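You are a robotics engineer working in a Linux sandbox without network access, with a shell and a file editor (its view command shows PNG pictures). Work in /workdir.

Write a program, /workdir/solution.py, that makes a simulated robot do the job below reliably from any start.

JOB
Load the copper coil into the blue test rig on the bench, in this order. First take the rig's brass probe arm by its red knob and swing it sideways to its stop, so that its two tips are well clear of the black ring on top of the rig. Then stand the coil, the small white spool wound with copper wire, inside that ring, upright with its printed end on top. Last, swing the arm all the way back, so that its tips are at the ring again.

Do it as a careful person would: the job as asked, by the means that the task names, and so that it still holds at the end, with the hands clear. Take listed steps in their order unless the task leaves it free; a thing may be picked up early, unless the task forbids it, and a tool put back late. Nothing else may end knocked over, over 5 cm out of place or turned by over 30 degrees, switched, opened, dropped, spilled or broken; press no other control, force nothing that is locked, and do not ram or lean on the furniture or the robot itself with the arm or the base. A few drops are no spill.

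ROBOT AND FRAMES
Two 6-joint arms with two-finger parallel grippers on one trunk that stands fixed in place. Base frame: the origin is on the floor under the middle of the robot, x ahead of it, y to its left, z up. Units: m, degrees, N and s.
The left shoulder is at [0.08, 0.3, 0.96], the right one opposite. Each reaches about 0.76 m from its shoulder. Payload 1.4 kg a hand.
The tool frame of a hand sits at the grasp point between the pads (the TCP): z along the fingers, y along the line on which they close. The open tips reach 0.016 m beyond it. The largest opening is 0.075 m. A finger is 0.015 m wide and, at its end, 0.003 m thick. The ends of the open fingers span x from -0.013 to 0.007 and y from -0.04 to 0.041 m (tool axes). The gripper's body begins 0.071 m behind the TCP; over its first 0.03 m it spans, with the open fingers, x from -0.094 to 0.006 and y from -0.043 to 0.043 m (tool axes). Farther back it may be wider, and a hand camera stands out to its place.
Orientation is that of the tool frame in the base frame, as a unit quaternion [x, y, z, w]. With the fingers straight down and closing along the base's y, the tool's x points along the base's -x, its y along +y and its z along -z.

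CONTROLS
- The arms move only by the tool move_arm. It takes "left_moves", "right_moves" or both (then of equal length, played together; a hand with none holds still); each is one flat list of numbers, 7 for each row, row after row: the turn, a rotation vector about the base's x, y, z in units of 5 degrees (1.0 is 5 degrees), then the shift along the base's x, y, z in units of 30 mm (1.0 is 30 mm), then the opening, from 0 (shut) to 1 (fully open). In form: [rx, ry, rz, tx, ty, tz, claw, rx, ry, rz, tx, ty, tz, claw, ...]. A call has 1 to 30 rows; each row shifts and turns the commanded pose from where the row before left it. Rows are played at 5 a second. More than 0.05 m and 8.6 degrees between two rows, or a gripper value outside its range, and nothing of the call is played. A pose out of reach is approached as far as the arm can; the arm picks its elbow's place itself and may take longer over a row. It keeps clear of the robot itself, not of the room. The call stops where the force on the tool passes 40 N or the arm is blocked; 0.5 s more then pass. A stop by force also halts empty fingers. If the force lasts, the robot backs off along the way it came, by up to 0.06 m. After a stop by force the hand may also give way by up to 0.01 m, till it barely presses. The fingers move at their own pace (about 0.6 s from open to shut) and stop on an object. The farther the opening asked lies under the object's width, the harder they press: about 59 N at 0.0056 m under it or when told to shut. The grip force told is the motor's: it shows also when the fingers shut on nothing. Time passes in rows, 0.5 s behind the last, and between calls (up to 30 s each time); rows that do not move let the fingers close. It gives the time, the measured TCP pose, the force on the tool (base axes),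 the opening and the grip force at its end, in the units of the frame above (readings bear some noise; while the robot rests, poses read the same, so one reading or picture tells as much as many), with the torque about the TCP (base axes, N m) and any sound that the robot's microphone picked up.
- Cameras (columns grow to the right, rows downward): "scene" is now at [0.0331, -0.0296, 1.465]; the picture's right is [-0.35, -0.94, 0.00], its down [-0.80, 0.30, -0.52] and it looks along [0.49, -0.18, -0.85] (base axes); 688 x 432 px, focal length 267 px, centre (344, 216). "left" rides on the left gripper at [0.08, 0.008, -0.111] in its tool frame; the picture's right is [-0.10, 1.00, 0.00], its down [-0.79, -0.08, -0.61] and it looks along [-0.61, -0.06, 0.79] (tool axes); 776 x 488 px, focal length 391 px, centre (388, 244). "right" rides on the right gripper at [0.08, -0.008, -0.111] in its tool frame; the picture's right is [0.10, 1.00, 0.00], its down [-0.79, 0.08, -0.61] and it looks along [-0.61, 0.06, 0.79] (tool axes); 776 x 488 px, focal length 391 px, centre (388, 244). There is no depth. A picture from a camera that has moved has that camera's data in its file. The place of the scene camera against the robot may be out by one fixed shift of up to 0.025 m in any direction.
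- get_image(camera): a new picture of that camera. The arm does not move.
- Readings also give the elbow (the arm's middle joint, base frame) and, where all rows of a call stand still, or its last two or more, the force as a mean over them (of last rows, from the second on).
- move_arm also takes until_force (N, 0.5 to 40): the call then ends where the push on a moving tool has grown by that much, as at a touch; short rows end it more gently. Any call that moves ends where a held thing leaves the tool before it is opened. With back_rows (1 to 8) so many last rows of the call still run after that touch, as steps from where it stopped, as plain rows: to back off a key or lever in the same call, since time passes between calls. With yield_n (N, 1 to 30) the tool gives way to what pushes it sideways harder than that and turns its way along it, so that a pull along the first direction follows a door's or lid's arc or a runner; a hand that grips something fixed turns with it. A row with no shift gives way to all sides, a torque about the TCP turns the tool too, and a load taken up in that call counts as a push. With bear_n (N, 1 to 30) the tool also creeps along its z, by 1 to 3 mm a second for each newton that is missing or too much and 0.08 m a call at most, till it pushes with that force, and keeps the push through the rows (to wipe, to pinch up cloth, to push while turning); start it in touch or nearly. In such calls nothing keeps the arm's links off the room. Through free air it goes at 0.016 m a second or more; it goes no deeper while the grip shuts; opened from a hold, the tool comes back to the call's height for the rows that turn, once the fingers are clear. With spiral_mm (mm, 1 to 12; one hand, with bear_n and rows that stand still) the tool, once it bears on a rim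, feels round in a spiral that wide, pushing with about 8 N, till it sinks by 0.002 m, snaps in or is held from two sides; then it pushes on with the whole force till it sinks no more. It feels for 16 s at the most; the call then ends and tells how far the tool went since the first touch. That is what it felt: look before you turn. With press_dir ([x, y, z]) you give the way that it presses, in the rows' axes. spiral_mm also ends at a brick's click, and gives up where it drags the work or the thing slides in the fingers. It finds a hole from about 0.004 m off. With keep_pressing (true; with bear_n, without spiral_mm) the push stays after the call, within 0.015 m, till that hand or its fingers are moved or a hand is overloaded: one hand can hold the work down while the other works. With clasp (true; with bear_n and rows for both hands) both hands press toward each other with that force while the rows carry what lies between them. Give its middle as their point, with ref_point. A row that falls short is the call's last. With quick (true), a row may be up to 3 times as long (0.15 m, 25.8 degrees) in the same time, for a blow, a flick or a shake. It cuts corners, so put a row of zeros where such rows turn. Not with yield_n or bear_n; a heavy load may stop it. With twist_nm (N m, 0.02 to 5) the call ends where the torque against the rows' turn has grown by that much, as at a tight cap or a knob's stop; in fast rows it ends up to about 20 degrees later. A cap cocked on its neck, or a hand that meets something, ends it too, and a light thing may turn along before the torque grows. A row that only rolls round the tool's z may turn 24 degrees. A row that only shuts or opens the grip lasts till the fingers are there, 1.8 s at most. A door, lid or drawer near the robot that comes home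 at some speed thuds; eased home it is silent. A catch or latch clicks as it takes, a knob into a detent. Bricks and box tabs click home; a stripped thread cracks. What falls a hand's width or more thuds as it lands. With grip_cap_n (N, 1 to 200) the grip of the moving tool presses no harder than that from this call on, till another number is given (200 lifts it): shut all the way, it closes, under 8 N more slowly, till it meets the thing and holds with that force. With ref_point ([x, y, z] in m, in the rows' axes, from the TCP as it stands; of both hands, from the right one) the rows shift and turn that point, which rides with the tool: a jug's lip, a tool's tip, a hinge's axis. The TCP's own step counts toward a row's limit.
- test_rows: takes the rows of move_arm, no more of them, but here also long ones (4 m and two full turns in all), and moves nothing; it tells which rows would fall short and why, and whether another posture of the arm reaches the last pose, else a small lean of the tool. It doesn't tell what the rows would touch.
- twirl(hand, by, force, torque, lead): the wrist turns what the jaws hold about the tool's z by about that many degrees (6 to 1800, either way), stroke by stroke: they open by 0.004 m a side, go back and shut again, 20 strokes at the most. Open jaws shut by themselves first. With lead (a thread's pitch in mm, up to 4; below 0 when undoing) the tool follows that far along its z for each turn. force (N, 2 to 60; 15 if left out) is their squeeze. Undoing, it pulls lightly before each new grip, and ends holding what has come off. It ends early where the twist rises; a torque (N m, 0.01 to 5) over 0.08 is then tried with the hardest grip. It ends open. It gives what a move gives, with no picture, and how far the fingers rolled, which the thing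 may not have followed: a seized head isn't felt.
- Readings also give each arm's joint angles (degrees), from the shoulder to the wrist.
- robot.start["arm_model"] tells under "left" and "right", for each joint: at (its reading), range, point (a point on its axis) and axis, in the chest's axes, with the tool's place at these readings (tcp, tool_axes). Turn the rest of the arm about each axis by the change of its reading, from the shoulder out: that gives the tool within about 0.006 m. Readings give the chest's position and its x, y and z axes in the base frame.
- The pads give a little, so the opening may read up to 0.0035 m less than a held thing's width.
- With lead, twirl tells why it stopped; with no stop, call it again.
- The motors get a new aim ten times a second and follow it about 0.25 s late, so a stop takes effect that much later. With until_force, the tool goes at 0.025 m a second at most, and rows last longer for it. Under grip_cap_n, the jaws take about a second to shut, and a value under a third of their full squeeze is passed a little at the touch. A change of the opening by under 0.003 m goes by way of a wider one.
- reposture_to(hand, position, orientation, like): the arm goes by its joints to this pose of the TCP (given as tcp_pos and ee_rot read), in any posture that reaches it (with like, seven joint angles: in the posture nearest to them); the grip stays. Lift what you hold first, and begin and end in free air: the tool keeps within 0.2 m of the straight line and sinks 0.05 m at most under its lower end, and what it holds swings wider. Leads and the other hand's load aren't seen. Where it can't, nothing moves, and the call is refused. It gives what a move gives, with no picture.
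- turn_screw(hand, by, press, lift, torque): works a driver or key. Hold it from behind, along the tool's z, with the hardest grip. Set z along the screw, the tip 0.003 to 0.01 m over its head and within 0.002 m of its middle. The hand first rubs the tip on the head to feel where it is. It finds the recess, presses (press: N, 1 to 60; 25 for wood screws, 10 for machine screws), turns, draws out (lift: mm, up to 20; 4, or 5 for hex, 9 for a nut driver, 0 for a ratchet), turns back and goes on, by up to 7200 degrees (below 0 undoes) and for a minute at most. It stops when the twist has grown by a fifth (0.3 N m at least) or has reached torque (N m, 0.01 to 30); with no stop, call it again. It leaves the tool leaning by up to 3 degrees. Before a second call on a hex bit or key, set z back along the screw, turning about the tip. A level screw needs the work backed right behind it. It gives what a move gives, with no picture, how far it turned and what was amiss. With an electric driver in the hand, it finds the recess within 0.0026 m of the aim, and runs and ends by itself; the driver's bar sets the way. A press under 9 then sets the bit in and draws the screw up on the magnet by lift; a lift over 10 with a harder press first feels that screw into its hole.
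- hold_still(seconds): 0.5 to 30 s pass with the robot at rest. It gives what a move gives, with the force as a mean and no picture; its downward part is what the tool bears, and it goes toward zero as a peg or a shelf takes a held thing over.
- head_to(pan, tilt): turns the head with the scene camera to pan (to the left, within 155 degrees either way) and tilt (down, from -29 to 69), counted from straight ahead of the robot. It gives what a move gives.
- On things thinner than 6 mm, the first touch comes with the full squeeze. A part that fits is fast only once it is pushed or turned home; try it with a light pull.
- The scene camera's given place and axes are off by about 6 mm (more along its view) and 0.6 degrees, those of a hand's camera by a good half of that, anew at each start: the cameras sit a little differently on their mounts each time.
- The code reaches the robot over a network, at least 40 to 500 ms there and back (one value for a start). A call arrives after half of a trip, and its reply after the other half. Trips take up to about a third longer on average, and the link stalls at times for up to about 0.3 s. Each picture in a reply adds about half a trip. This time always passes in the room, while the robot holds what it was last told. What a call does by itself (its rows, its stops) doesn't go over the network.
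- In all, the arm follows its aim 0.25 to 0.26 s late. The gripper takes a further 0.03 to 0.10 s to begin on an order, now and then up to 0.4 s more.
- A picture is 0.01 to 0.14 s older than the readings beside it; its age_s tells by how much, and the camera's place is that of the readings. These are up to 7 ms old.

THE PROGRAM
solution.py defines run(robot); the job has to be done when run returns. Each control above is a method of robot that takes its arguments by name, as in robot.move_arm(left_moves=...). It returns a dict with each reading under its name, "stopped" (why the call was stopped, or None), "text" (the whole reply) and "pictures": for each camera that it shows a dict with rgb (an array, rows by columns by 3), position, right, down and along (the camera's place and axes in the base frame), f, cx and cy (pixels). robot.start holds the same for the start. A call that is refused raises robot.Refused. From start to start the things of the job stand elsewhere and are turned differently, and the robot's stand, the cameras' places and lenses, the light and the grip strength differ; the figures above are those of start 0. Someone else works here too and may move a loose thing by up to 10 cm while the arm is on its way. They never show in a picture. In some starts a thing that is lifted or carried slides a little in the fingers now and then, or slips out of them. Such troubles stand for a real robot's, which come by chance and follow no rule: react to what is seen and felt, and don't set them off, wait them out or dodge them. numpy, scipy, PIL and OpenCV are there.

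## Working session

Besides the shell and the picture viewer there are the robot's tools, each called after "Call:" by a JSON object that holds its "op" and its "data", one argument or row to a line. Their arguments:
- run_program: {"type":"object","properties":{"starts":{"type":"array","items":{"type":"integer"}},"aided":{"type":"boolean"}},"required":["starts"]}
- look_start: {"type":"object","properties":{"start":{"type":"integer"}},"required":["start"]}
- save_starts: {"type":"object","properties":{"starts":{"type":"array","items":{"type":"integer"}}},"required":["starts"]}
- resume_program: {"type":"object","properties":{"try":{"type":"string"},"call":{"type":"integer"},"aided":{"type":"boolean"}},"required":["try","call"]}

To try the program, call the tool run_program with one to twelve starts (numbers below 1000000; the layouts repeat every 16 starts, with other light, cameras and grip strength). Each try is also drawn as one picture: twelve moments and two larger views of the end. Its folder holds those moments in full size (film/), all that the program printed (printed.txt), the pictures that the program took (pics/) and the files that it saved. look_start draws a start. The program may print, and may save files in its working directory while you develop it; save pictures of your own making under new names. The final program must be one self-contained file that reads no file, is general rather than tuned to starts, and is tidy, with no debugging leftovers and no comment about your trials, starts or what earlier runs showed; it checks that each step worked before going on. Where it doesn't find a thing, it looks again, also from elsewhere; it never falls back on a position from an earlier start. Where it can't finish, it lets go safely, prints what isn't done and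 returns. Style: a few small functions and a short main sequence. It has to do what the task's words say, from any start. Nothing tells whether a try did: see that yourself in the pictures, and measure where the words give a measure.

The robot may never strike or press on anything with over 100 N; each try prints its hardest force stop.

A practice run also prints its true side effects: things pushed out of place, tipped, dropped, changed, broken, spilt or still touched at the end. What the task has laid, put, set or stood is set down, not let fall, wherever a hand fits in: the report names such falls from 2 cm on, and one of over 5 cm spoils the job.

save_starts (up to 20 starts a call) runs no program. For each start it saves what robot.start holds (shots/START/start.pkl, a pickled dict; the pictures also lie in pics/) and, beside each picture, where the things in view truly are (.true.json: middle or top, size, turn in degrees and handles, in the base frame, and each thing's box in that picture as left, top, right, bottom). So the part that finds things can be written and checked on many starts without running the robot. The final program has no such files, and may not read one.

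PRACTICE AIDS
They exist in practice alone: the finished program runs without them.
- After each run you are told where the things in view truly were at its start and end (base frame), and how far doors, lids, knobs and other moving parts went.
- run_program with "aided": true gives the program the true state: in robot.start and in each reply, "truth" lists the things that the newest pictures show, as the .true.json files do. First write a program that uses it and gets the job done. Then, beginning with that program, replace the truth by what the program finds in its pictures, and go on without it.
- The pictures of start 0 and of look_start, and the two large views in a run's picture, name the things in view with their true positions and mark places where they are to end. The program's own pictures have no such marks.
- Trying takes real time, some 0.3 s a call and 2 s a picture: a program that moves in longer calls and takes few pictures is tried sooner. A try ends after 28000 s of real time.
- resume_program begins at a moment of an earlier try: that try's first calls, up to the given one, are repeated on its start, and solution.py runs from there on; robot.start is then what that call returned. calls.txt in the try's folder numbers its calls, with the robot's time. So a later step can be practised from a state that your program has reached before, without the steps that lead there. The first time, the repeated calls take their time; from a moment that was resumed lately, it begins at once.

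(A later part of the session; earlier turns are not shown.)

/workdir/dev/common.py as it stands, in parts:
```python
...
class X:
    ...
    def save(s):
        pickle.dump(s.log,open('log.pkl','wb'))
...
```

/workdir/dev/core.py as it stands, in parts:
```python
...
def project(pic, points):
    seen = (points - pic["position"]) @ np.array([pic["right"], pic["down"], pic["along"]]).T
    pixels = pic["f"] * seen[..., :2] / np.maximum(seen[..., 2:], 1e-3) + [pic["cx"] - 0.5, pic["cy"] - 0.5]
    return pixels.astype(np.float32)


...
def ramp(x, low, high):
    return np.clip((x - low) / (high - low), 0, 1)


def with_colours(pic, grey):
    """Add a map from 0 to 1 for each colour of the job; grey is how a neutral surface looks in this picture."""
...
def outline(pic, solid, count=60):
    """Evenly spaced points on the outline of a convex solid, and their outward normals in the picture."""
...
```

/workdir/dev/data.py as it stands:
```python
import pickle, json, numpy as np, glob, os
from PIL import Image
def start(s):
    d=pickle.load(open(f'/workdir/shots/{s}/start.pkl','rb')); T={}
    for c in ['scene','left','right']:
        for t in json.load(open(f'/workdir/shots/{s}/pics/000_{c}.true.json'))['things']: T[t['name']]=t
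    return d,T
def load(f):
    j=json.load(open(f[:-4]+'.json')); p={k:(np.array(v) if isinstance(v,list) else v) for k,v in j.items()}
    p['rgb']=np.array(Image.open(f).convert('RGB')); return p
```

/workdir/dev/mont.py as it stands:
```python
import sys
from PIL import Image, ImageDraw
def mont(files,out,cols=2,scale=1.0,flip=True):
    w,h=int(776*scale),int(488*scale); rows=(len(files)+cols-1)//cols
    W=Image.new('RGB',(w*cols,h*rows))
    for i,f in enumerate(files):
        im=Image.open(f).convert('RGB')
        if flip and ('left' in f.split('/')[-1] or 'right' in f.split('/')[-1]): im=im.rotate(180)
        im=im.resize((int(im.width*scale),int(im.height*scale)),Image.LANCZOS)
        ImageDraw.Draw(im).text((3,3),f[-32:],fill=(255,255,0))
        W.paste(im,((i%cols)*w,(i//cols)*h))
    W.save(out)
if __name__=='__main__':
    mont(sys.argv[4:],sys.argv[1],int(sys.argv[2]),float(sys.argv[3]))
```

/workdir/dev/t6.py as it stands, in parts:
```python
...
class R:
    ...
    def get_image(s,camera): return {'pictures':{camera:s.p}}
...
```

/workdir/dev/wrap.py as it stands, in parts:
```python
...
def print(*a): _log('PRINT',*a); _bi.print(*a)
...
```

```bash
cd /workdir; cat runs/006_start0/dev.txt | cut -c1-200; ls runs/006_start0/pics
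```

```text
1 t=1.4 l n=3 p=[306, 300, 1033] yaw=-0 lean=15 F=[3, -2, 3] w=0.075 | coil [366, 86, 874] tilt 0 arm 60.0
2 t=3.2 l n=6 p=[329, 361, 1120] yaw=0 lean=50 F=[0, -2, 0] w=0.075 | coil [366, 86, 874] tilt 0 arm 60.0
   FIT fingers #0 at=[334, 364, 1122] d=[4, 3, 2] tilt=[0, 0] score=0.49 | coil [366, 86, 874] tilt 0 arm 60.0
4 t=4.8 r n=3 p=[238, -461, 1034] yaw=0 lean=14 F=[3, -2, 2] w=0.075 | coil [366, 86, 874] tilt 0 arm 60.0
5 t=6.6 r n=6 p=[330, -363, 1120] yaw=-0 lean=50 F=[0, -2, 1] w=0.075 | coil [366, 86, 874] tilt 0 arm 60.0
   FIT fingers #1 at=[332, -366, 1116] d=[3, -4, -5] tilt=[0, 0] score=0.44 | coil [366, 86, 874] tilt 0 arm 60.0
   PEAK ring at=[562, 6, 940] score=0.70 second=0.19 | coil [366, 86, 874] tilt 0 arm 60.0
   PEAK knob at=[518, -192, 978] score=0.98 second=0.00 | coil [366, 86, 874] tilt 0 arm 60.0
   ARMYAW 59.8
   PEAK ring at=[562, 6, 940] score=0.71 second=0.19 | coil [366, 86, 874] tilt 0 arm 60.0
   PEAK knob at=[518, -192, 978] score=0.98 second=0.00 | coil [366, 86, 874] tilt 0 arm 60.0
   ARMYAW 59.8
11 t=12.8 r n=11 p=[497, -226, 1044] yaw=59 lean=45 F=[-5, 0, -3] w=0.075 | coil [366, 86, 874] tilt 0 arm 60.0
   FIT knob #2 at=[503, -189, 975] d=[-15, 3, -3] tilt=[-1, 0] score=0.72 | coil [366, 86, 874] tilt 0 arm 60.0
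13 t=14.1 r n=2 p=[500, -195, 1019] yaw=61 lean=46 F=[2, -1, 2] w=0.075 | coil [366, 86, 874] tilt 0 arm 60.0
14 t=14.9 r n=1 p=[498, -197, 1008] yaw=60 lean=45 F=[3, -1, 2] w=0.075 | coil [366, 86, 874] tilt 0 arm 60.0
15 t=15.7 r n=1 p=[498, -198, 1009] yaw=60 lean=44 F=[1, -1, -1] w=0.075 | coil [366, 86, 874] tilt 0 arm 60.0
16 t=16.5 r n=1 p=[498, -198, 1010] yaw=60 lean=45 F=[-2, 0, -2] w=0.075 | coil [366, 86, 874] tilt 0 arm 60.0
   FIT knob #3 at=[504, -192, 976] d=[1, -3, 1] tilt=[0, 0] score=0.68 | coil [366, 86, 874] tilt 0 arm 60.0
18 t=18.1 r n=3 p=[505, -193, 986] yaw=60 lean=46 F=[5, 0, 3] w=0.075 | coil [366, 86, 874] tilt 0 arm 60.0
19 t=18.9 r n=1 p=[504, -192, 976] yaw=60 lean=45 F=[0, 0, 1] w=0.075 | coil [366, 86, 874] tilt 0 arm 60.0
   FIT knob #4 at=[504, -192, 976] d=[0, 0, -1] tilt=[-1, 1] score=0.61 | coil [366, 86, 874] tilt 0 arm 60.0
21 t=23.8 r n=2 p=[503, -192, 975] yaw=60 lean=45 F=[1, 0, 2] w=0.02 | coil [366, 86, 874] tilt 0 arm 59.8
22 t=28.6 r n=21 p=[455, -110, 973] yaw=-0 lean=45 F=[-4, -5, 0] w=0.02 | coil [366, 86, 874] tilt 0 arm -0.0
23 t=30.0 r n=4 p=[455, -108, 972] yaw=-1 lean=45 F=[-3, -7, 0] w=0.0205 | coil [366, 86, 874] tilt 0 arm -0.0
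24 t=31.4 r n=2 p=[454, -95, 972] yaw=-0 lean=44 F=[-2, -1, -1] w=0.0747 | coil [366, 86, 874] tilt 0 arm -0.0
25 t=32.6 r n=3 p=[439, -92, 1022] yaw=0 lean=44 F=[0, 0, -4] w=0.0747 | coil [366, 86, 874] tilt 0 arm -0.0
26 t=35.4 r n=11 p=[330, -360, 1123] yaw=-1 lean=50 F=[1, 2, -2] w=0.0747 | coil [366, 86, 874] tilt 0 arm -0.0
   PEAK ring at=[548, 6, 940] score=0.79 second=0.18 | coil [366, 86, 874] tilt 0 arm -0.0
   PEAK knob at=[450, -104, 978] score=0.97 second=0.00 | coil [366, 86, 874] tilt 0 arm -0.0
   ARMYAW -1.5
   PEAK ring at=[548, 6, 940] score=0.79 second=0.18 | coil [366, 86, 874] tilt 0 arm -0.0
   PEAK coil at=[366, 90, 888] score=0.42 second=0.37 | coil [366, 86, 874] tilt 0 arm -0.0
31 t=40.8 l n=10 p=[335, 91, 1023] yaw=-1 lean=30 F=[-2, 4, -4] w=0.075 | coil [366, 86, 874] tilt 0 arm -0.0
32 t=41.8 l n=2 p=[337, 90, 990] yaw=-0 lean=26 F=[0, -1, 2] w=0.075 | coil [366, 86, 874] tilt 0 arm -0.0
   FIT coil #5 at=[370, 95, 880] d=[4, 5, 6] tilt=[1, -1] score=0.29 | coil [366, 86, 874] tilt 0 arm -0.0
34 t=43.6 l n=4 p=[347, 93, 934] yaw=0 lean=47 F=[2, -4, 1] w=0.075 | coil [373, 136, 874] tilt 0 arm -0.0
35 t=44.5 l n=1 p=[346, 96, 940] yaw=-0 lean=48 F=[2, -3, 1] w=0.075 | coil [378, 179, 874] tilt 0 arm -0.0
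   FIT coil #6 at=[435, 87, 840] d=[64, -8, -40] tilt=[-5, -2] score=0.18 | coil [378, 179, 874] tilt 0 arm -0.0
37 t=46.0 l n=2 p=[345, 96, 940] yaw=-0 lean=48 F=[3, 0, 0] w=0.07 | coil [378, 179, 874] tilt 0 arm -0.0
38 t=47.3 l n=4 p=[317, 96, 1027] yaw=-1 lean=48 F=[1, 1, -2] w=0.07 | coil [378, 179, 874] tilt 0 arm -0.0
39 t=49.9 l n=10 p=[329, 361, 1123] yaw=1 lean=51 F=[-1, -2, -4] w=0.075 | coil [378, 179, 874] tilt 0 arm -0.0
PRINT Trying again: the hand camera does not see the coil.
   PEAK ring at=[548, 6, 940] score=0.79 second=0.18 | coil [378, 179, 874] tilt 0 arm -0.0
   PEAK coil at=[378, 182, 888] score=0.95 second=0.36 | coil [378, 179, 874] tilt 0 arm -0.0
42 t=53.5 l n=7 p=[349, 180, 1023] yaw=-1 lean=30 F=[-4, 2, -4] w=0.075 | coil [378, 179, 874] tilt 0 arm -0.0
43 t=54.5 l n=2 p=[350, 183, 990] yaw=-0 lean=26 F=[1, -1, 2] w=0.075 | coil [378, 179, 874] tilt 0 arm -0.0
   FIT coil #7 at=[378, 188, 878] d=[0, 6, 4] tilt=[1, 0] score=0.33 | coil [378, 179, 874] tilt 0 arm -0.0
45 t=56.4 l n=4 p=[354, 187, 935] yaw=0 lean=47 F=[2, 0, 2] w=0.075 | coil [378, 179, 874] tilt 0 arm -0.0
   FIT coil #8 at=[383, 182, 873] d=[4, -5, -4] tilt=[-1, -1] score=0.44 | coil [378, 179, 874] tilt 0 arm -0.0
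47 t=58.1 l n=3 p=[378, 183, 916] yaw=-0 lean=49 F=[-3, 0, 1] w=0.075 | coil [378, 179, 874] tilt 0 arm -0.0
   FIT coil #9 at=[384, 181, 872] d=[1, -1, -1] tilt=[-1, -1] score=0.35 | coil [378, 179, 874] tilt 0 arm -0.0
49 t=60.1 l n=4 p=[382, 180, 880] yaw=-0 lean=49 F=[-1, 0, 3] w=0.075 | coil [378, 179, 874] tilt 0 arm -0.0
   FIT coil #10 at=[389, 181, 869] d=[6, -1, -3] tilt=[-1, 5] score=0.44 | coil [378, 179, 874] tilt 0 arm -0.0
51 t=61.6 l n=1 p=[384, 182, 874] yaw=-0 lean=48 F=[-5, 2, -1] w=0.075 | coil [378, 179, 874] tilt 0 arm -0.0
52 t=62.4 l n=1 p=[385, 181, 875] yaw=-0 lean=48 F=[-2, 2, 0] w=0.075 | coil [378, 179, 874] tilt 0 arm -0.0
   FIT coil #11 at=[388, 180, 870] d=[-1, 0, 1] tilt=[-1, 3] score=0.44 | coil [378, 179, 874] tilt 0 arm -0.0
54 t=64.7 l n=2 p=[386, 181, 876] yaw=-0 lean=48 F=[-2, 1, 0] w=0.0615 | coil [378, 183, 874] tilt 0 arm -0.0
55 t=65.8 l n=2 p=[386, 181, 876] yaw=-0 lean=48 F=[-2, 1, 0] w=0.0705 | coil [378, 183, 874] tilt 0 arm -0.0
56 t=67.5 l n=6 p=[342, 180, 1026] yaw=-1 lean=47 F=[0, 0, -3] w=0.0705 | coil [378, 183, 874] tilt 0 arm -0.0
57 t=69.5 l n=7 p=[328, 362, 1124] yaw=1 lean=51 F=[-2, -2, -3] w=0.075 | coil [378, 183, 874] tilt 0 arm -0.0
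PRINT Trying again: the fingers missed the coil.
   PEAK ring at=[548, 6, 940] score=0.79 second=0.18 | coil [378, 183, 874] tilt 0 arm -0.0
   PEAK coil at=[378, 186, 888] score=0.97 second=0.36 | coil [378, 183, 874] tilt 0 arm -0.0
60 t=73.1 l n=7 p=[349, 188, 1024] yaw=-1 lean=30 F=[-3, 2, -4] w=0.075 | coil [378, 183, 874] tilt 0 arm -0.0
61 t=74.1 l n=2 p=[348, 186, 987] yaw=-0 lean=26 F=[-3, 2, -1] w=0.075 | coil [378, 183, 874] tilt 0 arm -0.0
   FIT coil #12 at=[379, 192, 877] d=[1, 6, 3] tilt=[1, 0] score=0.37 | coil [378, 183, 874] tilt 0 arm -0.0
63 t=76.0 l n=4 p=[356, 189, 935] yaw=0 lean=47 F=[3, -2, 3] w=0.075 | coil [378, 183, 874] tilt 0 arm -0.0
   FIT coil #13 at=[382, 186, 873] d=[3, -5, -4] tilt=[-1, -1] score=0.39 | coil [378, 183, 874] tilt 0 arm -0.0
65 t=77.9 l n=3 p=[379, 186, 918] yaw=-0 lean=49 F=[2, -2, 2] w=0.075 | coil [378, 183, 874] tilt 0 arm -0.0
66 t=78.7 l n=1 p=[379, 187, 913] yaw=-0 lean=48 F=[-2, 0, 2] w=0.075 | coil [378, 183, 874] tilt 0 arm -0.0
   FIT coil #14 at=[384, 185, 872] d=[2, -1, 0] tilt=[-1, -1] score=0.39 | coil [378, 183, 874] tilt 0 arm -0.0
68 t=80.4 l n=3 p=[381, 185, 879] yaw=-1 lean=48 F=[0, 0, 2] w=0.075 | coil [378, 183, 874] tilt 0 arm -0.0
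   FIT coil #15 at=[389, 185, 869] d=[6, 0, -3] tilt=[-1, 5] score=0.44 | coil [378, 183, 874] tilt 0 arm -0.0
70 t=81.8 l n=1 p=[382, 186, 873] yaw=-0 lean=47 F=[-4, 1, 1] w=0.075 | coil [378, 183, 874] tilt 0 arm -0.0
71 t=82.6 l n=1 p=[387, 184, 876] yaw=-0 lean=48 F=[-1, -1, 1] w=0.075 | coil [378, 183, 874] tilt 0 arm -0.0
   FIT coil #16 at=[388, 184, 870] d=[-1, -1, 1] tilt=[-1, 3] score=0.43 | coil [378, 183, 874] tilt 0 arm -0.0
73 t=84.7 l n=2 p=[388, 183, 876] yaw=-0 lean=48 F=[-3, 0, 1] w=0.061 | coil [378, 186, 874] tilt 0 arm -0.0
74 t=86.0 l n=2 p=[388, 183, 876] yaw=-0 lean=48 F=[-3, 0, 0] w=0.07 | coil [378, 186, 874] tilt 0 arm -0.0
75 t=87.8 l n=6 p=[343, 183, 1025] yaw=-0 lean=48 F=[0, 3, -4] w=0.07 | coil [378, 186, 874] tilt 0 arm -0.0
76 t=89.8 l n=7 p=[331, 360, 1124] yaw=1 lean=50 F=[-2, -4, -4] w=0.075 | coil [378, 186, 874] tilt 0 arm -0.0
PRINT Trying again: the fingers missed the coil.
   PEAK ring at=[548, 6, 940] score=0.79 second=0.19 | coil [378, 186, 874] tilt 0 arm -0.0
   PEAK coil at=[378, 190, 888] score=0.97 second=0.36 | coil [378, 186, 874] tilt 0 arm -0.0
79 t=93.4 l n=7 p=[346, 191, 1025] yaw=-1 lean=30 F=[-4, 3, -4] w=0.075 | coil [378, 186, 874] tilt 0 arm -0.0
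80 t=94.4 l n=2 p=[350, 189, 989] yaw=-0 lean=26 F=[-2, 2, -1] w=0.075 | coil [378, 186, 874] tilt 0 arm -0.0
   FIT coil #17 at=[379, 193, 877] d=[1, 3, 3] tilt=[1, 0] score=0.37 | coil [378, 186, 874] tilt 0 arm -0.0
82 t=96.3 l n=4 p=[355, 192, 933] yaw=0 lean=47 F=[4, -1, 3] w=0.075 | coil [378, 186, 874] tilt 0 arm -0.0
   FIT coil #18 at=[383, 189, 873] d=[4, -5, -4] tilt=[-1, -1] score=0.47 | coil [378, 186, 874] tilt 0 arm -0.0
84 t=98.2 l n=3 p=[379, 190, 917] yaw=-0 lean=49 F=[-2, -1, 2] w=0.075 | coil [378, 186, 874] tilt 0 arm -0.0
   FIT coil #19 at=[384, 187, 872] d=[1, -1, -1] tilt=[-1, -1] score=0.40 | coil [378, 186, 874] tilt 0 arm -0.0
86 t=100.2 l n=4 p=[382, 187, 880] yaw=-0 lean=48 F=[0, 0, 3] w=0.075 | coil [378, 186, 874] tilt 0 arm -0.0
   FIT coil #20 at=[389, 187, 869] d=[6, -1, -3] tilt=[-1, 5] score=0.43 | coil [378, 186, 874] tilt 0 arm -0.0
88 t=101.5 l n=1 p=[384, 188, 873] yaw=-0 lean=48 F=[-1, 0, 1] w=0.075 | coil [378, 186, 874] tilt 0 arm -0.0
89 t=102.2 l n=1 p=[384, 187, 874] yaw=-0 lean=48 F=[-2, 1, 1] w=0.075 | coil [378, 186, 874] tilt 0 arm -0.0
90 t=103.0 l n=1 p=[387, 186, 877] yaw=-0 lean=48 F=[-3, 1, 0] w=0.075 | coil [378, 186, 874] tilt 0 arm -0.0
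   FIT coil #21 at=[388, 187, 870] d=[-1, 0, 1] tilt=[-1, 4] score=0.43 | coil [378, 186, 874] tilt 0 arm -0.0
92 t=105.2 l n=2 p=[387, 186, 877] yaw=-0 lean=48 F=[-2, 1, 0] w=0.061 | coil [378, 188, 874] tilt 0 arm -0.0
93 t=106.4 l n=2 p=[387, 186, 877] yaw=-0 lean=48 F=[-3, 1, 0] w=0.07 | coil [378, 188, 874] tilt 0 arm -0.0
94 t=108.2 l n=6 p=[342, 187, 1025] yaw=-1 lean=48 F=[-2, 3, -4] w=0.07 | coil [378, 188, 874] tilt 0 arm -0.0
95 t=110.2 l n=7 p=[333, 361, 1121] yaw=1 lean=51 F=[0, -2, -2] w=0.075 | coil [378, 188, 874] tilt 0 arm -0.0
Traceback (most recent call last):
  File "solution.py", line 469, in run
    try: _run(_R(robot))
         ~~~~^^^^^^^^^^^
  File "solution.py", line 424, in run
    attempt(load_coil, hands, scene, clear)
    ~~~~~~~^^^^^^^^^^^^^^^^^^^^^^^^^^^^^^^^
  File "solution.py", line 408, in attempt
    return step(*arguments)
  File "solution.py", line 393, in load_coil
    pick_coil(hand, coil, rig_yaw, lean)
    ~~~~~~~~~^^^^^^^^^^^^^^^^^^^^^^^^^^^
  File "solution.py", line 364, in pick_coil
    raise Trouble("the fingers missed the coil")
<run_path>.Trouble: the fingers missed the coil

000_left.json
000_left.png
000_right.json
000_right.png
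000_scene.json
000_scene.png
003_left.json
003_left.png
007_right.json
007_right.png
009_scene.json
009_scene.png
011_scene.json
011_scene.png
013_right.json
013_right.png
019_right.json
019_right.png
022_right.json
022_right.png
033_scene.json
033_scene.png
035_scene.json
035_scene.png
038_left.json
038_left.png
042_left.json
042_left.png
048_scene.json
048_scene.png
051_left.json
051_left.png
054_left.json
054_left.png
056_left.json
056_left.png
058_left.json
058_left.png
062_left.json
062_left.png
069_scene.json
069_scene.png
072_left.json
072_left.png
075_left.json
075_left.png
078_left.json
078_left.png
080_left.json
080_left.png
084_left.json
084_left.png
091_scene.json
091_scene.png
094_left.json
094_left.png
097_left.json
097_left.png
099_left.json
099_left.png
101_left.json
101_left.png
106_left.json
106_left.png
```

View /workdir/runs/006_start0/film.png

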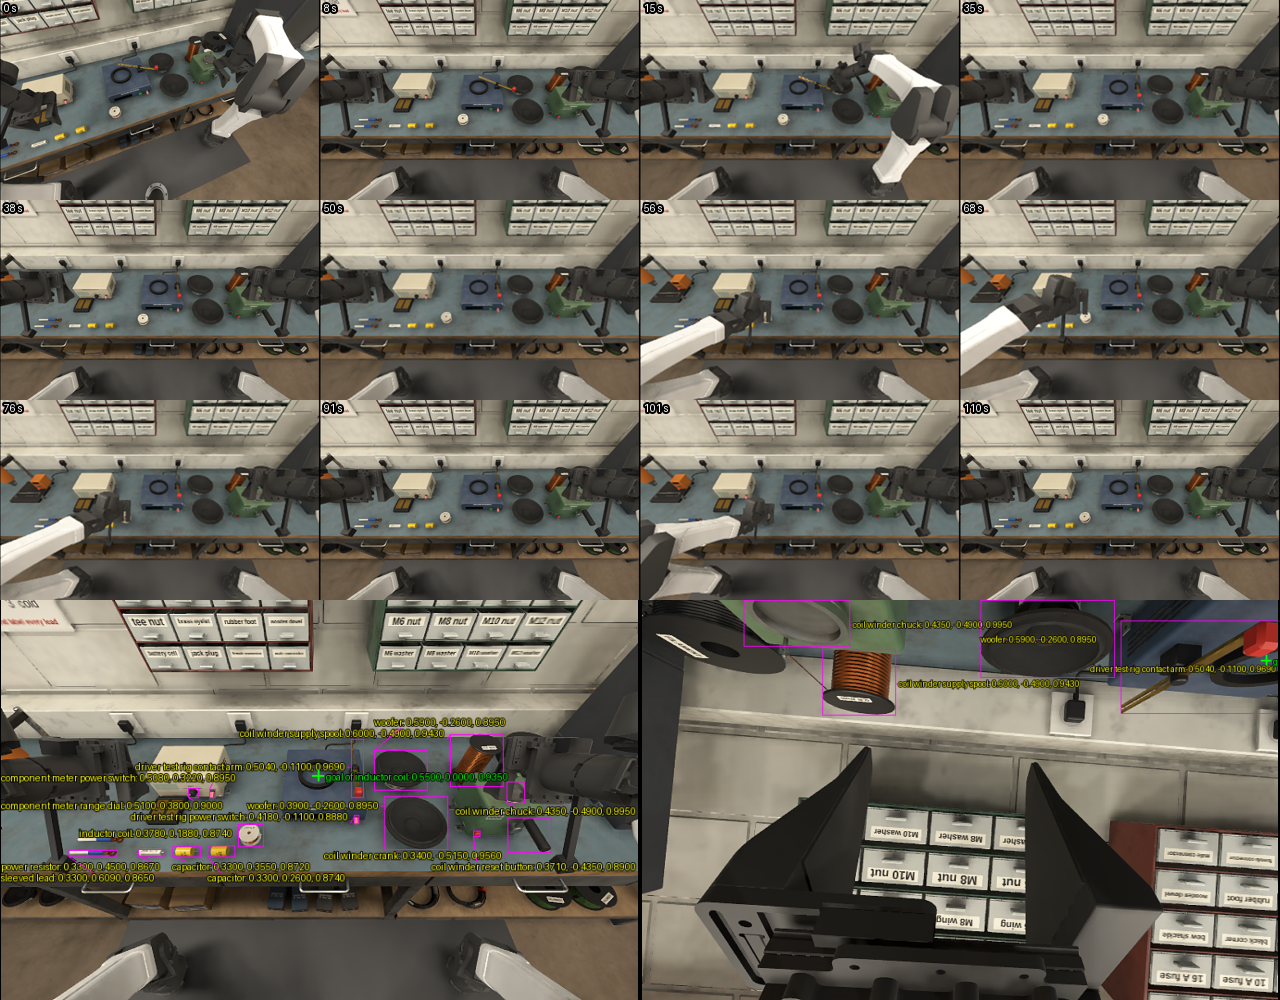

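```bash
cd /workdir; cat > dev/ov.py <<'E'
import sys; sys.path.insert(0,'/workdir/dev')
import pickle, cv2, numpy as np
from core import project, outline, Rotation
from PIL import Image, ImageDraw
def overlay(f,half=(200,150),scale=1.0):
    im=cv2.imdecode(f['jpg'],1).copy(); pic=f['pic']; R=Rotation.from_rotvec(f['rv'])
    for s in f['solids']:
        p,n=outline(pic,R.apply(s)+f['c'],120)
        for u,v in project(pic,p):
            if 0<=u<im.shape[1]-1 and 0<=v<im.shape[0]-1: im[int(round(v)),int(round(u))]=(0,255,0)
    u,v=project(pic,f['c']).round().astype(int); u=np.clip(u,half[0],im.shape[1]-half[0]); v=np.clip(v,half[1],im.shape[0]-half[1])
    im=im[v-half[1]:v+half[1],u-half[0]:u+half[0]][::-1,::-1]
    return Image.fromarray(im.copy()).resize((int(2*half[0]*scale),int(2*half[1]*scale)),Image.LANCZOS)
def sheet(items,out,cols=4,half=(200,150),scale=1.0):
    w,h=int(2*half[0]*scale),int(2*half[1]*scale); W=Image.new('RGB',(w*cols,h*((len(items)+cols-1)//cols)))
    for i,(lab,f) in enumerate(items):
        im=overlay(f,half,scale); ImageDraw.Draw(im).text((3,3),f"{lab} {f['name']} {f['score']:.2f}",fill=(255,255,0)); W.paste(im,((i%cols)*w,(i//cols)*h))
    W.save(out)
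if __name__=='__main__':
    items=[]
    for a in sys.argv[2:]:
        r,ids=a.split(':'); import glob
        F=pickle.load(open(glob.glob(f'/workdir/runs/{int(r):03d}_*/fits.pkl')[0],'rb'))
        ids=range(len(F)) if ids=='all' else [i for i,f in enumerate(F) if f['name']==ids] if ids.isalpha() else map(int,ids.split(','))
        items+=[(f'{r}#{i}',F[i]) for i in ids]
    sheet(items,sys.argv[1])
E
python3 dev/ov.py pics/o1.png 6:0,1,2,4,5,6,7,8,9,10,11,16; sed -n 50,66p runs/006_start0/calls.txt | cut -c1-300; python3 -c "
import pickle
F=pickle.load(open('runs/006_start0/fits.pkl','rb')); print(F[11]['truth']['inductor coil'])"; cat dev/e2.py | sed -n 1,80p
```

```text
50 60.2 s get_image
51 61.6 s move_arm
52 62.4 s move_arm
53 62.5 s get_image
54 64.7 s move_arm
55 65.8 s move_arm
56 67.5 s move_arm
57 69.5 s move_arm
58 70.6 s head_to
59 70.7 s get_image
60 73.1 s move_arm
61 74.1 s move_arm
62 74.2 s get_image
63 76.0 s move_arm
64 76.1 s get_image
65 77.9 s move_arm
66 78.7 s move_arm
{'name': 'inductor coil', 'centre': [0.378, 0.179, 0.874], 'size': [0.07, 0.056, 0.028], 'yaw': 92.0, 'tilt': 0, 'foot_top_z': [0.86, 0.888]}
def fwd(yaw): return np.array([np.cos(np.radians(yaw)),np.sin(np.radians(yaw)),0])
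def run(robot):
    x=X(robot)
    try: body(x,robot)
    finally: x.save()
def body(x,robot):
    arm=thing(robot.start,'driver test rig contact arm'); knob=np.array(arm['handles'][0]); piv=np.array(arm['pivot'])
    ring=np.array(thing(robot.start,'driver test rig cradle')['top']); coil=np.array(thing(robot.start,'inductor coil')['centre'])
    for h,sg in (('left',1),('right',-1)):
        p,_=x.pose(h)
        x.go(h,[p[0],p[1],max(p[2],1.03)],ori(0,15))
        x.go(h,[.33,.36*sg,1.12],ori(0,50))
        x.pic(h,'ready')
    x.note('head',robot.head_to(pan=0,tilt=52)); x.pic('scene')
    h='right'; L=45; U=np.array([0,0,1.])
    x.go(h,knob-.04*fwd(60)+.07*U,ori(60,L)); x.pic(h,'knob')
    x.fine(h,knob-.01*fwd(60)+.04*U,ori(60,L)); x.pic(h,'knob')
    x.fine(h,knob+.004*U,ori(60,L)); x.pic(h,'knob')
    x.grip(h,0,n=6,grip_cap_n=15); x.pic(h,'knob held')
    for i in range(7):
        p,R=x.pose(h)
        x.rel(h,[0,0,0],[0,0,-10],n=3,ref_point=[float(v) for v in (piv-p)*[1,1,0]],**({'until_force':10} if i>4 else {}))
        x.pic(h,'swing'); print('   ARM',thing(x.last,'driver test rig contact arm')['now'])
    x.grip(h,1); x.pic(h,'knob free'); print('   ARM',thing(x.last,'driver test rig contact arm')['now'])
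    x.rel(h,[0,0,.05]); x.pic(h,'knob')
    x.go(h,[.33,-.36,1.12],ori(0,50)); x.pic('scene')
    h='left'; L=50; Y=-5
    x.go(h,coil-.03*fwd(Y)+.10*U,ori(Y,L)); x.pic(h,'coil')
    coil=np.array(thing(x.last,'inductor coil')['centre'])
    x.fine(h,coil+.055*U,ori(Y,L)); x.pic(h,'coil')
    coil=np.array(thing(x.last,'inductor coil')['centre'])
    x.fine(h,coil+.016*U,ori(Y,L)); x.pic(h,'coil')
    x.grip(h,0,n=6,grip_cap_n=30); x.pic(h,'coil held'); print(thing(x.last,'inductor coil'))
    x.rel(h,[0,0,.10]); x.pic(h,'coil held'); c=thing(x.last,'inductor coil'); print(c)
    off=x.pose(h)[1].inv().apply(np.array(c['centre'])-x.pose(h)[0]); print('off',off)
    Y=-30; R=ori(Y,L); goal=ring+.004*U-R.apply(off)
    x.go(h,goal+.04*U-.05*fwd(Y),R); x.pic(h,'ring'); print(thing(x.last,'inductor coil'))
    x.fine(h,goal+.03*U,R); x.pic(h,'ring'); c=thing(x.last,'inductor coil'); print(c)
    x.fine(h,x.pose(h)[0]+ring+.02*U-np.array(c['centre']),R); x.pic(h,'ring'); c=thing(x.last,'inductor coil'); print(c)
    for i in range(6):
        x.rel(h,[0,0,-.004]); x.pic(h,'ring'); print(thing(x.last,'inductor coil'))
    x.grip(h,.85); x.pic(h,'placed'); print(thing(x.last,'inductor coil'))
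    x.rel(h,[-.01,0,.05]); x.pic(h,'placed'); print(thing(x.last,'inductor coil'))
    x.go(h,[.33,.36,1.12],ori(0,50)); x.pic('scene')
```

View /workdir/pics/o1.png

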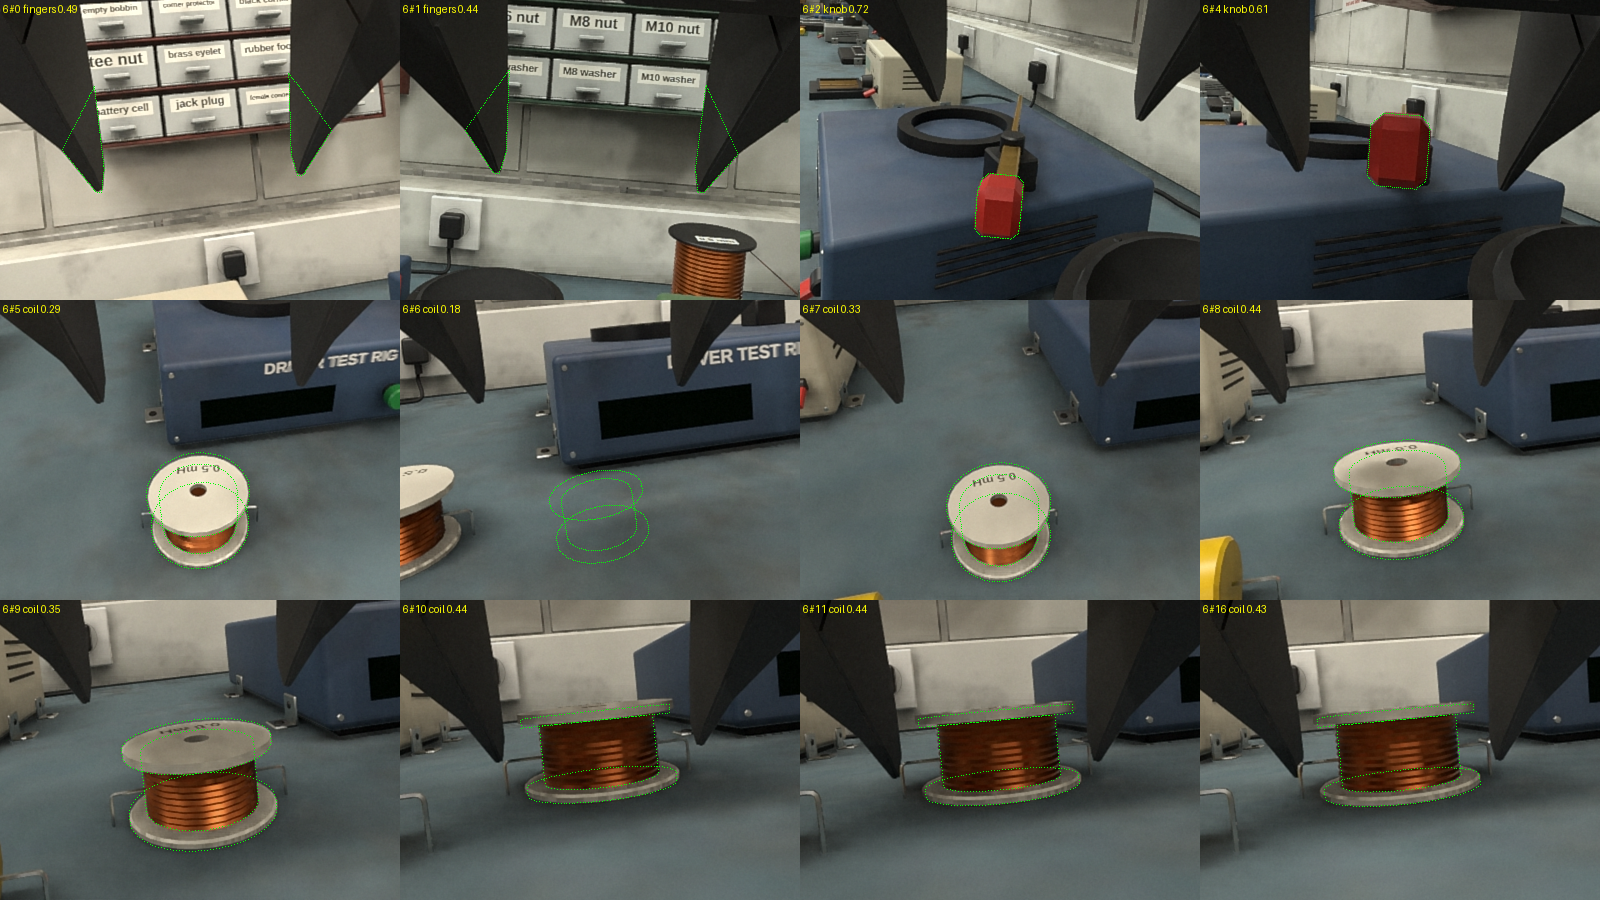

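```bash
cd /workdir; cat > solution.py <<'E'
import numpy as np
def run(robot):
    def mv(row,n,**k):
        r=robot.move_arm(left_moves=row*n,**k)
        c=[t for t in r.get('truth',[]) if t['name']=='inductor coil']
        print(r['time'],r['left_tcp_pos'],r['left_grip_width'],r['left_grip_force'],r['stopped'],c[0]['centre'] if c else '',c[0]['yaw'] if c else '',c[0]['tilt'] if c else '')
        robot.get_image(camera='left')
    mv([0,0,0,0,0,0,0],2,grip_cap_n=35)
    mv([0,0,0,0,0,0,0],6)
    mv([0,0,0,0,0,.5,0],4)
    mv([0,0,0,0,0,0,0],6,grip_cap_n=60)
E
```

```text
(no output)
```

Call:
{"op": "resume_program", "data": {
  "try": "006_start0",
  "call": 53,
  "aided": true
}}

```text
start 0: the program ran to its end; ended at 70 s after 8 calls; force stops 0; side effects: test coil is still touched; picture: runs/007_start0/film.png
truly, at the start (base frame, m): driver test rig contact arm middle [0.527, -0.15, 0.969], turned to 60.0 degrees (shut 0.0, open 60.0); inductor coil middle [0.366, 0.086, 0.874], turned 83.0 degrees; driver test rig cradle top [0.55, 0.0, 0.935], turned -90.0 degrees; coil winder crank middle [0.34, -0.515, 0.956], turned to 0.0 degrees (shut 0.0, open 360.0); capacitor middle [0.33, 0.26, 0.874], turned -90.0 degrees; capacitor middle [0.33, 0.355, 0.872], turned -90.0 degrees; coil winder reset button middle [0.371, -0.435, 0.89], slid to -0.0 (shut 0.0, open 0.004); coil winder chuck middle [0.435, -0.49, 0.995], turned to 0.0 degrees (shut 0.0, open 360.0); power resistor middle [0.33, 0.45, 0.867], turned -90.0 degrees; component meter power switch middle [0.508, 0.322, 0.895], turned to -25.0 degrees (shut -25.0, open 25.0); woofer middle [0.39, -0.26, 0.895], turned -90.0 degrees; sleeved lead middle [0.33, 0.609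, 0.865], turned -90.0 degrees; sleeved lead middle [0.37, 0.609, 0.865], turned -90.0 degrees; coil winder supply spool middle [0.6, -0.49, 0.943], turned to 0.0 degrees (shut 0.0, open 360.0); driver test rig sweep button middle [0.421, -0.07, 0.893], slid to -0.0 (shut 0.0, open 0.004); crossover drawer middle [0.454, -0.66, 0.73], slid to 0.0 (shut 0.0, open 0.38)
truly, at the end (base frame, m): driver test rig contact arm middle [0.504, -0.11, 0.969], turned to -0.0 degrees (shut 0.0, open 60.0); inductor coil middle [0.373, 0.185, 0.924], turned 93.0 degrees; driver test rig cradle top [0.55, 0.0, 0.935], turned -90.0 degrees; capacitor middle [0.33, 0.26, 0.874], turned -90.0 degrees; component meter power switch middle [0.508, 0.322, 0.895], turned to -25.0 degrees (shut -25.0, open 25.0); coil winder chuck middle [0.435, -0.49, 0.995], turned to 0.0 degrees (shut 0.0, open 360.0); coil winder crank middle [0.34, -0.515, 0.956], turned to 0.0 degrees (shut 0.0, open 360.0); component meter range dial middle [0.51, 0.38, 0.9], turned to 0.0 degrees (shut 0.0, open 120.0); coil winder reset button middle [0.371, -0.435, 0.89], slid to -0.0 (shut 0.0, open 0.004); woofer middle [0.39, -0.26, 0.895], turned -90.0 degrees; driver test rig sweep button middle [0.421, -0.07, 0.893], slid to -0.0 (shut 0.0, open 0.004); hand tool drawer middle [0.454, -0.02, 0.73], slid to 0.0 (shut 0.0, open 0.38); driver test rig power switch middle [0.418, -0.11, 0.888], turned to -25.0 degrees (shut -25.0, open 25.0); coil winder supply spool middle [0.6, -0.49, 0.943], turned to 0.0 degrees (shut 0.0, open 360.0); woofer middle [0.59, -0.26, 0.895], turned -90.0 degrees; component meter cord middle [0.746, 0.347, 0.869]
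truly, parts that move: driver test rig contact arm turns from 0 (shut) to 60 (open) degrees: 60 at the start, -0 to 60 on the way, -0 at the end; coil winder crank turns from 0 (shut) to 360 (open) degrees: 0 at the start, 0 to 0 on the way, 0 at the end; coil winder reset button slides from 0 (shut) to 4 (open) mm: -0 at the start, -0 to -0 on the way, -0 at the end; coil winder chuck turns from 0 (shut) to 360 (open) degrees: 0 at the start, 0 to 0 on the way, 0 at the end; component meter power switch turns from -25 (shut) to 25 (open) degrees: -25 at the start, -25 to -25 on the way, -25 at the end; coil winder supply spool turns from 0 (shut) to 360 (open) degrees: 0 at the start, 0 to 0 on the way, 0 at the end; driver test rig sweep button slides from 0 (shut) to 4 (open) mm: -0 at the start, -0 to -0 on the way, -0 at the end; crossover drawer slides from 0 (shut) to 380 (open) mm: 0 at the start, 0 to 0 on the way, 0 at the end
64.1 [0.3856, 0.1809, 0.875] 0.0615 34.7 None [0.378, 0.183, 0.874] 93.0 0
66.1 [0.3856, 0.1808, 0.875] 0.0615 35.2 None [0.378, 0.183, 0.874] 93.0 0
67.6 [0.3806, 0.183, 0.9251] 0.0615 35.2 None [0.373, 0.186, 0.923] 93.0 2
69.6 [0.381, 0.1832, 0.9255] 0.0612 58.3 None [0.373, 0.185, 0.924] 93.0 2
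```

```bash
cd /workdir; ls runs/007_start0/pics; python3 dev/mont.py pics/o1.png 2 1 $(ls runs/007_start0/pics/*left.png | tail -4)
```

```text
065_left.json
065_left.png
067_left.json
067_left.png
069_left.json
069_left.png
072_left.json
072_left.png
074_left.json
074_left.png
```

View /workdir/pics/o1.png

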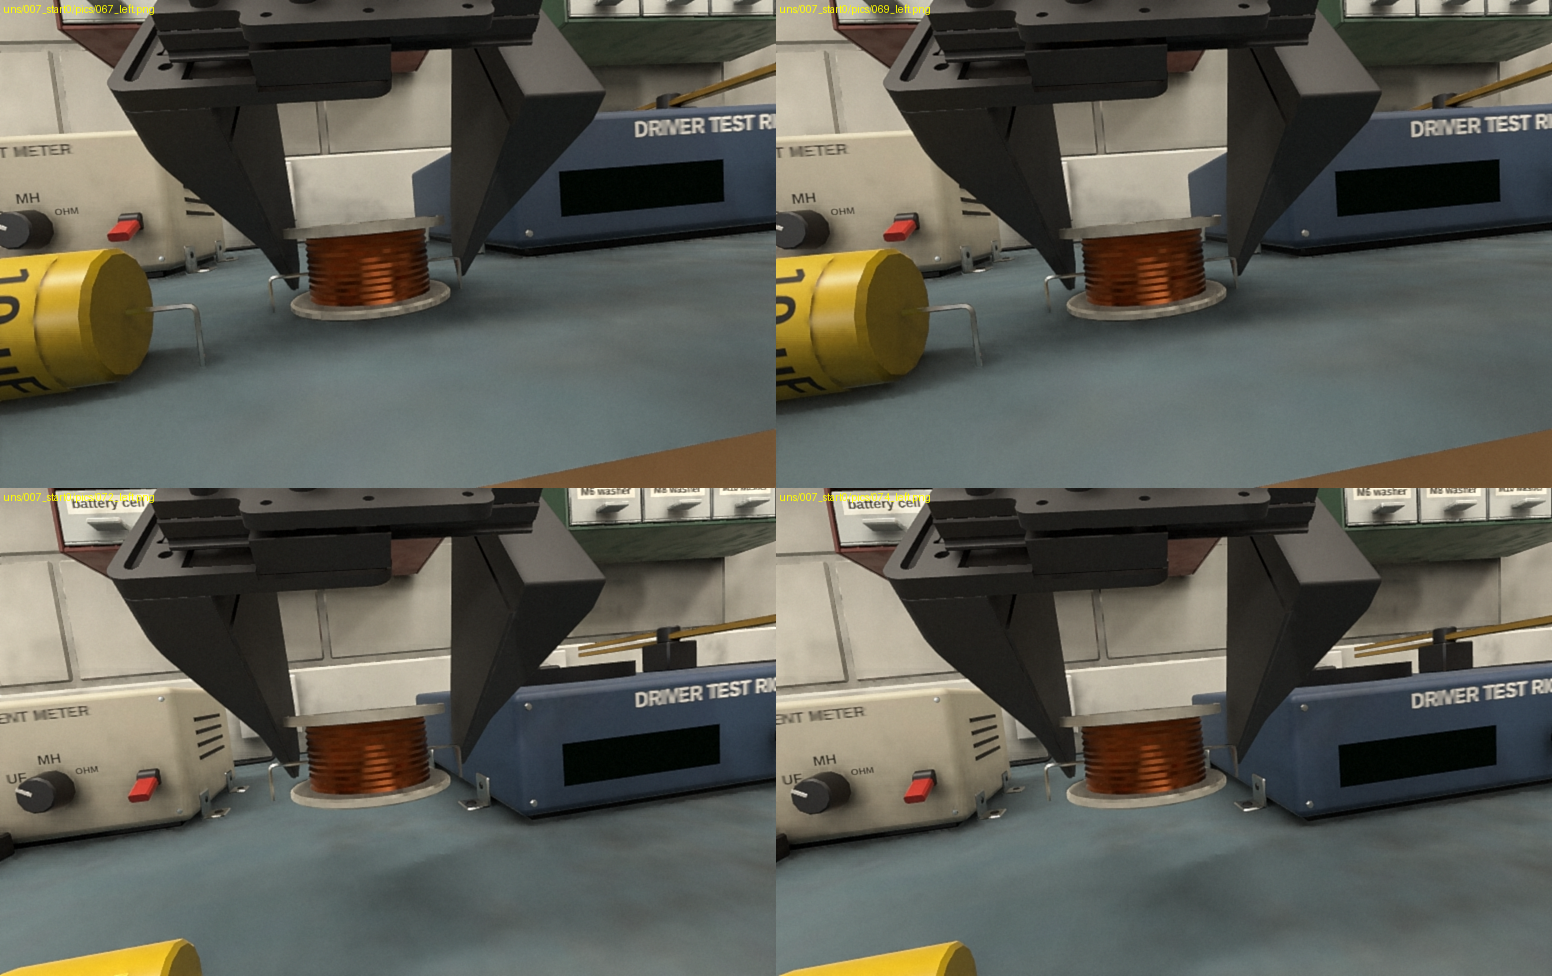

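```bash
cd /workdir; cat > dev/t7.py <<'E'
import sys; sys.path.insert(0,'/workdir/dev')
from data import *; import core; from core import *
def prep(pic):
    rgb = pic["rgb"].reshape(-1, 3)
    return with_colours(pic,np.median(rgb[rgb.min(axis=1) > np.percentile(rgb.min(axis=1), 80)], axis=0))
rows=[]
items=[(load('runs/006_start0/pics/035_scene.png'),np.array([.366,.086,.874])),(load('runs/006_start0/pics/048_scene.png'),np.array([.378,.179,.874]))]
for s in range(16):
    d,T=start(s); items.append((d['pictures']['scene'],np.array(T['inductor coil']['centre'])))
    c=T['inductor coil']; r=np.array(T['driver test rig cradle']['top']); print(s,c['centre'],c['yaw'],r,(c['centre']-r).round(3))
for pic,c in items:
    p=prep(pic); u,v=project(p,c).round().astype(int)
    sl=np.s_[v-24:v+24,u-24:u+24]
    g=lambda a:np.dstack([a[sl]*255]*3).clip(0,255).astype(np.uint8)
    bright=p["white"] * ramp(p["value"] / np.median(p["value"]), 1.2, 1.6)
    rows.append(np.vstack([p['rgb'][sl],g(p['white']),g(bright),g(p['copper'])]))
Image.fromarray(np.hstack(rows)).resize((96*len(rows),96*4),Image.NEAREST).save('pics/o1.png')
E
python3 dev/t7.py
```

```text
0 [0.366, 0.086, 0.874] 83.0 [0.55  0.    0.935] [-0.184  0.086 -0.061]
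1 [0.448, 0.016, 0.874] -66.0 [ 0.6   -0.05   0.935] [-0.152  0.066 -0.061]
2 [0.444, 0.003, 0.874] -117.0 [0.6   0.    0.935] [-0.156  0.003 -0.061]
3 [0.394, -0.046, 0.874] -31.0 [0.6   0.    0.935] [-0.206 -0.046 -0.061]
4 [0.426, -0.056, 0.874] -175.0 [0.6   0.    0.935] [-0.174 -0.056 -0.061]
5 [0.372, -0.039, 0.874] 32.0 [ 0.55  -0.05   0.935] [-0.178  0.011 -0.061]
6 [0.38, -0.014, 0.874] 105.0 [ 0.55  -0.05   0.935] [-0.17   0.036 -0.061]
7 [0.373, 0.102, 0.874] -132.0 [0.6   0.1   0.935] [-0.227  0.002 -0.061]
8 [0.426, 0.159, 0.874] 36.0 [0.6   0.    0.935] [-0.174  0.159 -0.061]
9 [0.36, -0.136, 0.874] -141.0 [ 0.6   -0.05   0.935] [-0.24  -0.086 -0.061]
10 [0.37, 0.14, 0.874] 165.0 [0.6   0.1   0.935] [-0.23   0.04  -0.061]
11 [0.341, -0.109, 0.874] 8.0 [0.55  0.    0.935] [-0.209 -0.109 -0.061]
12 [0.373, 0.217, 0.874] -65.0 [0.55  0.05  0.935] [-0.177  0.167 -0.061]
13 [0.42, -0.055, 0.874] 111.0 [0.6   0.    0.935] [-0.18  -0.055 -0.061]
14 [0.355, -0.11, 0.874] 129.0 [ 0.55  -0.05   0.935] [-0.195 -0.06  -0.061]
15 [0.365, -0.024, 0.874] 133.0 [0.6   0.    0.935] [-0.235 -0.024 -0.061]
```

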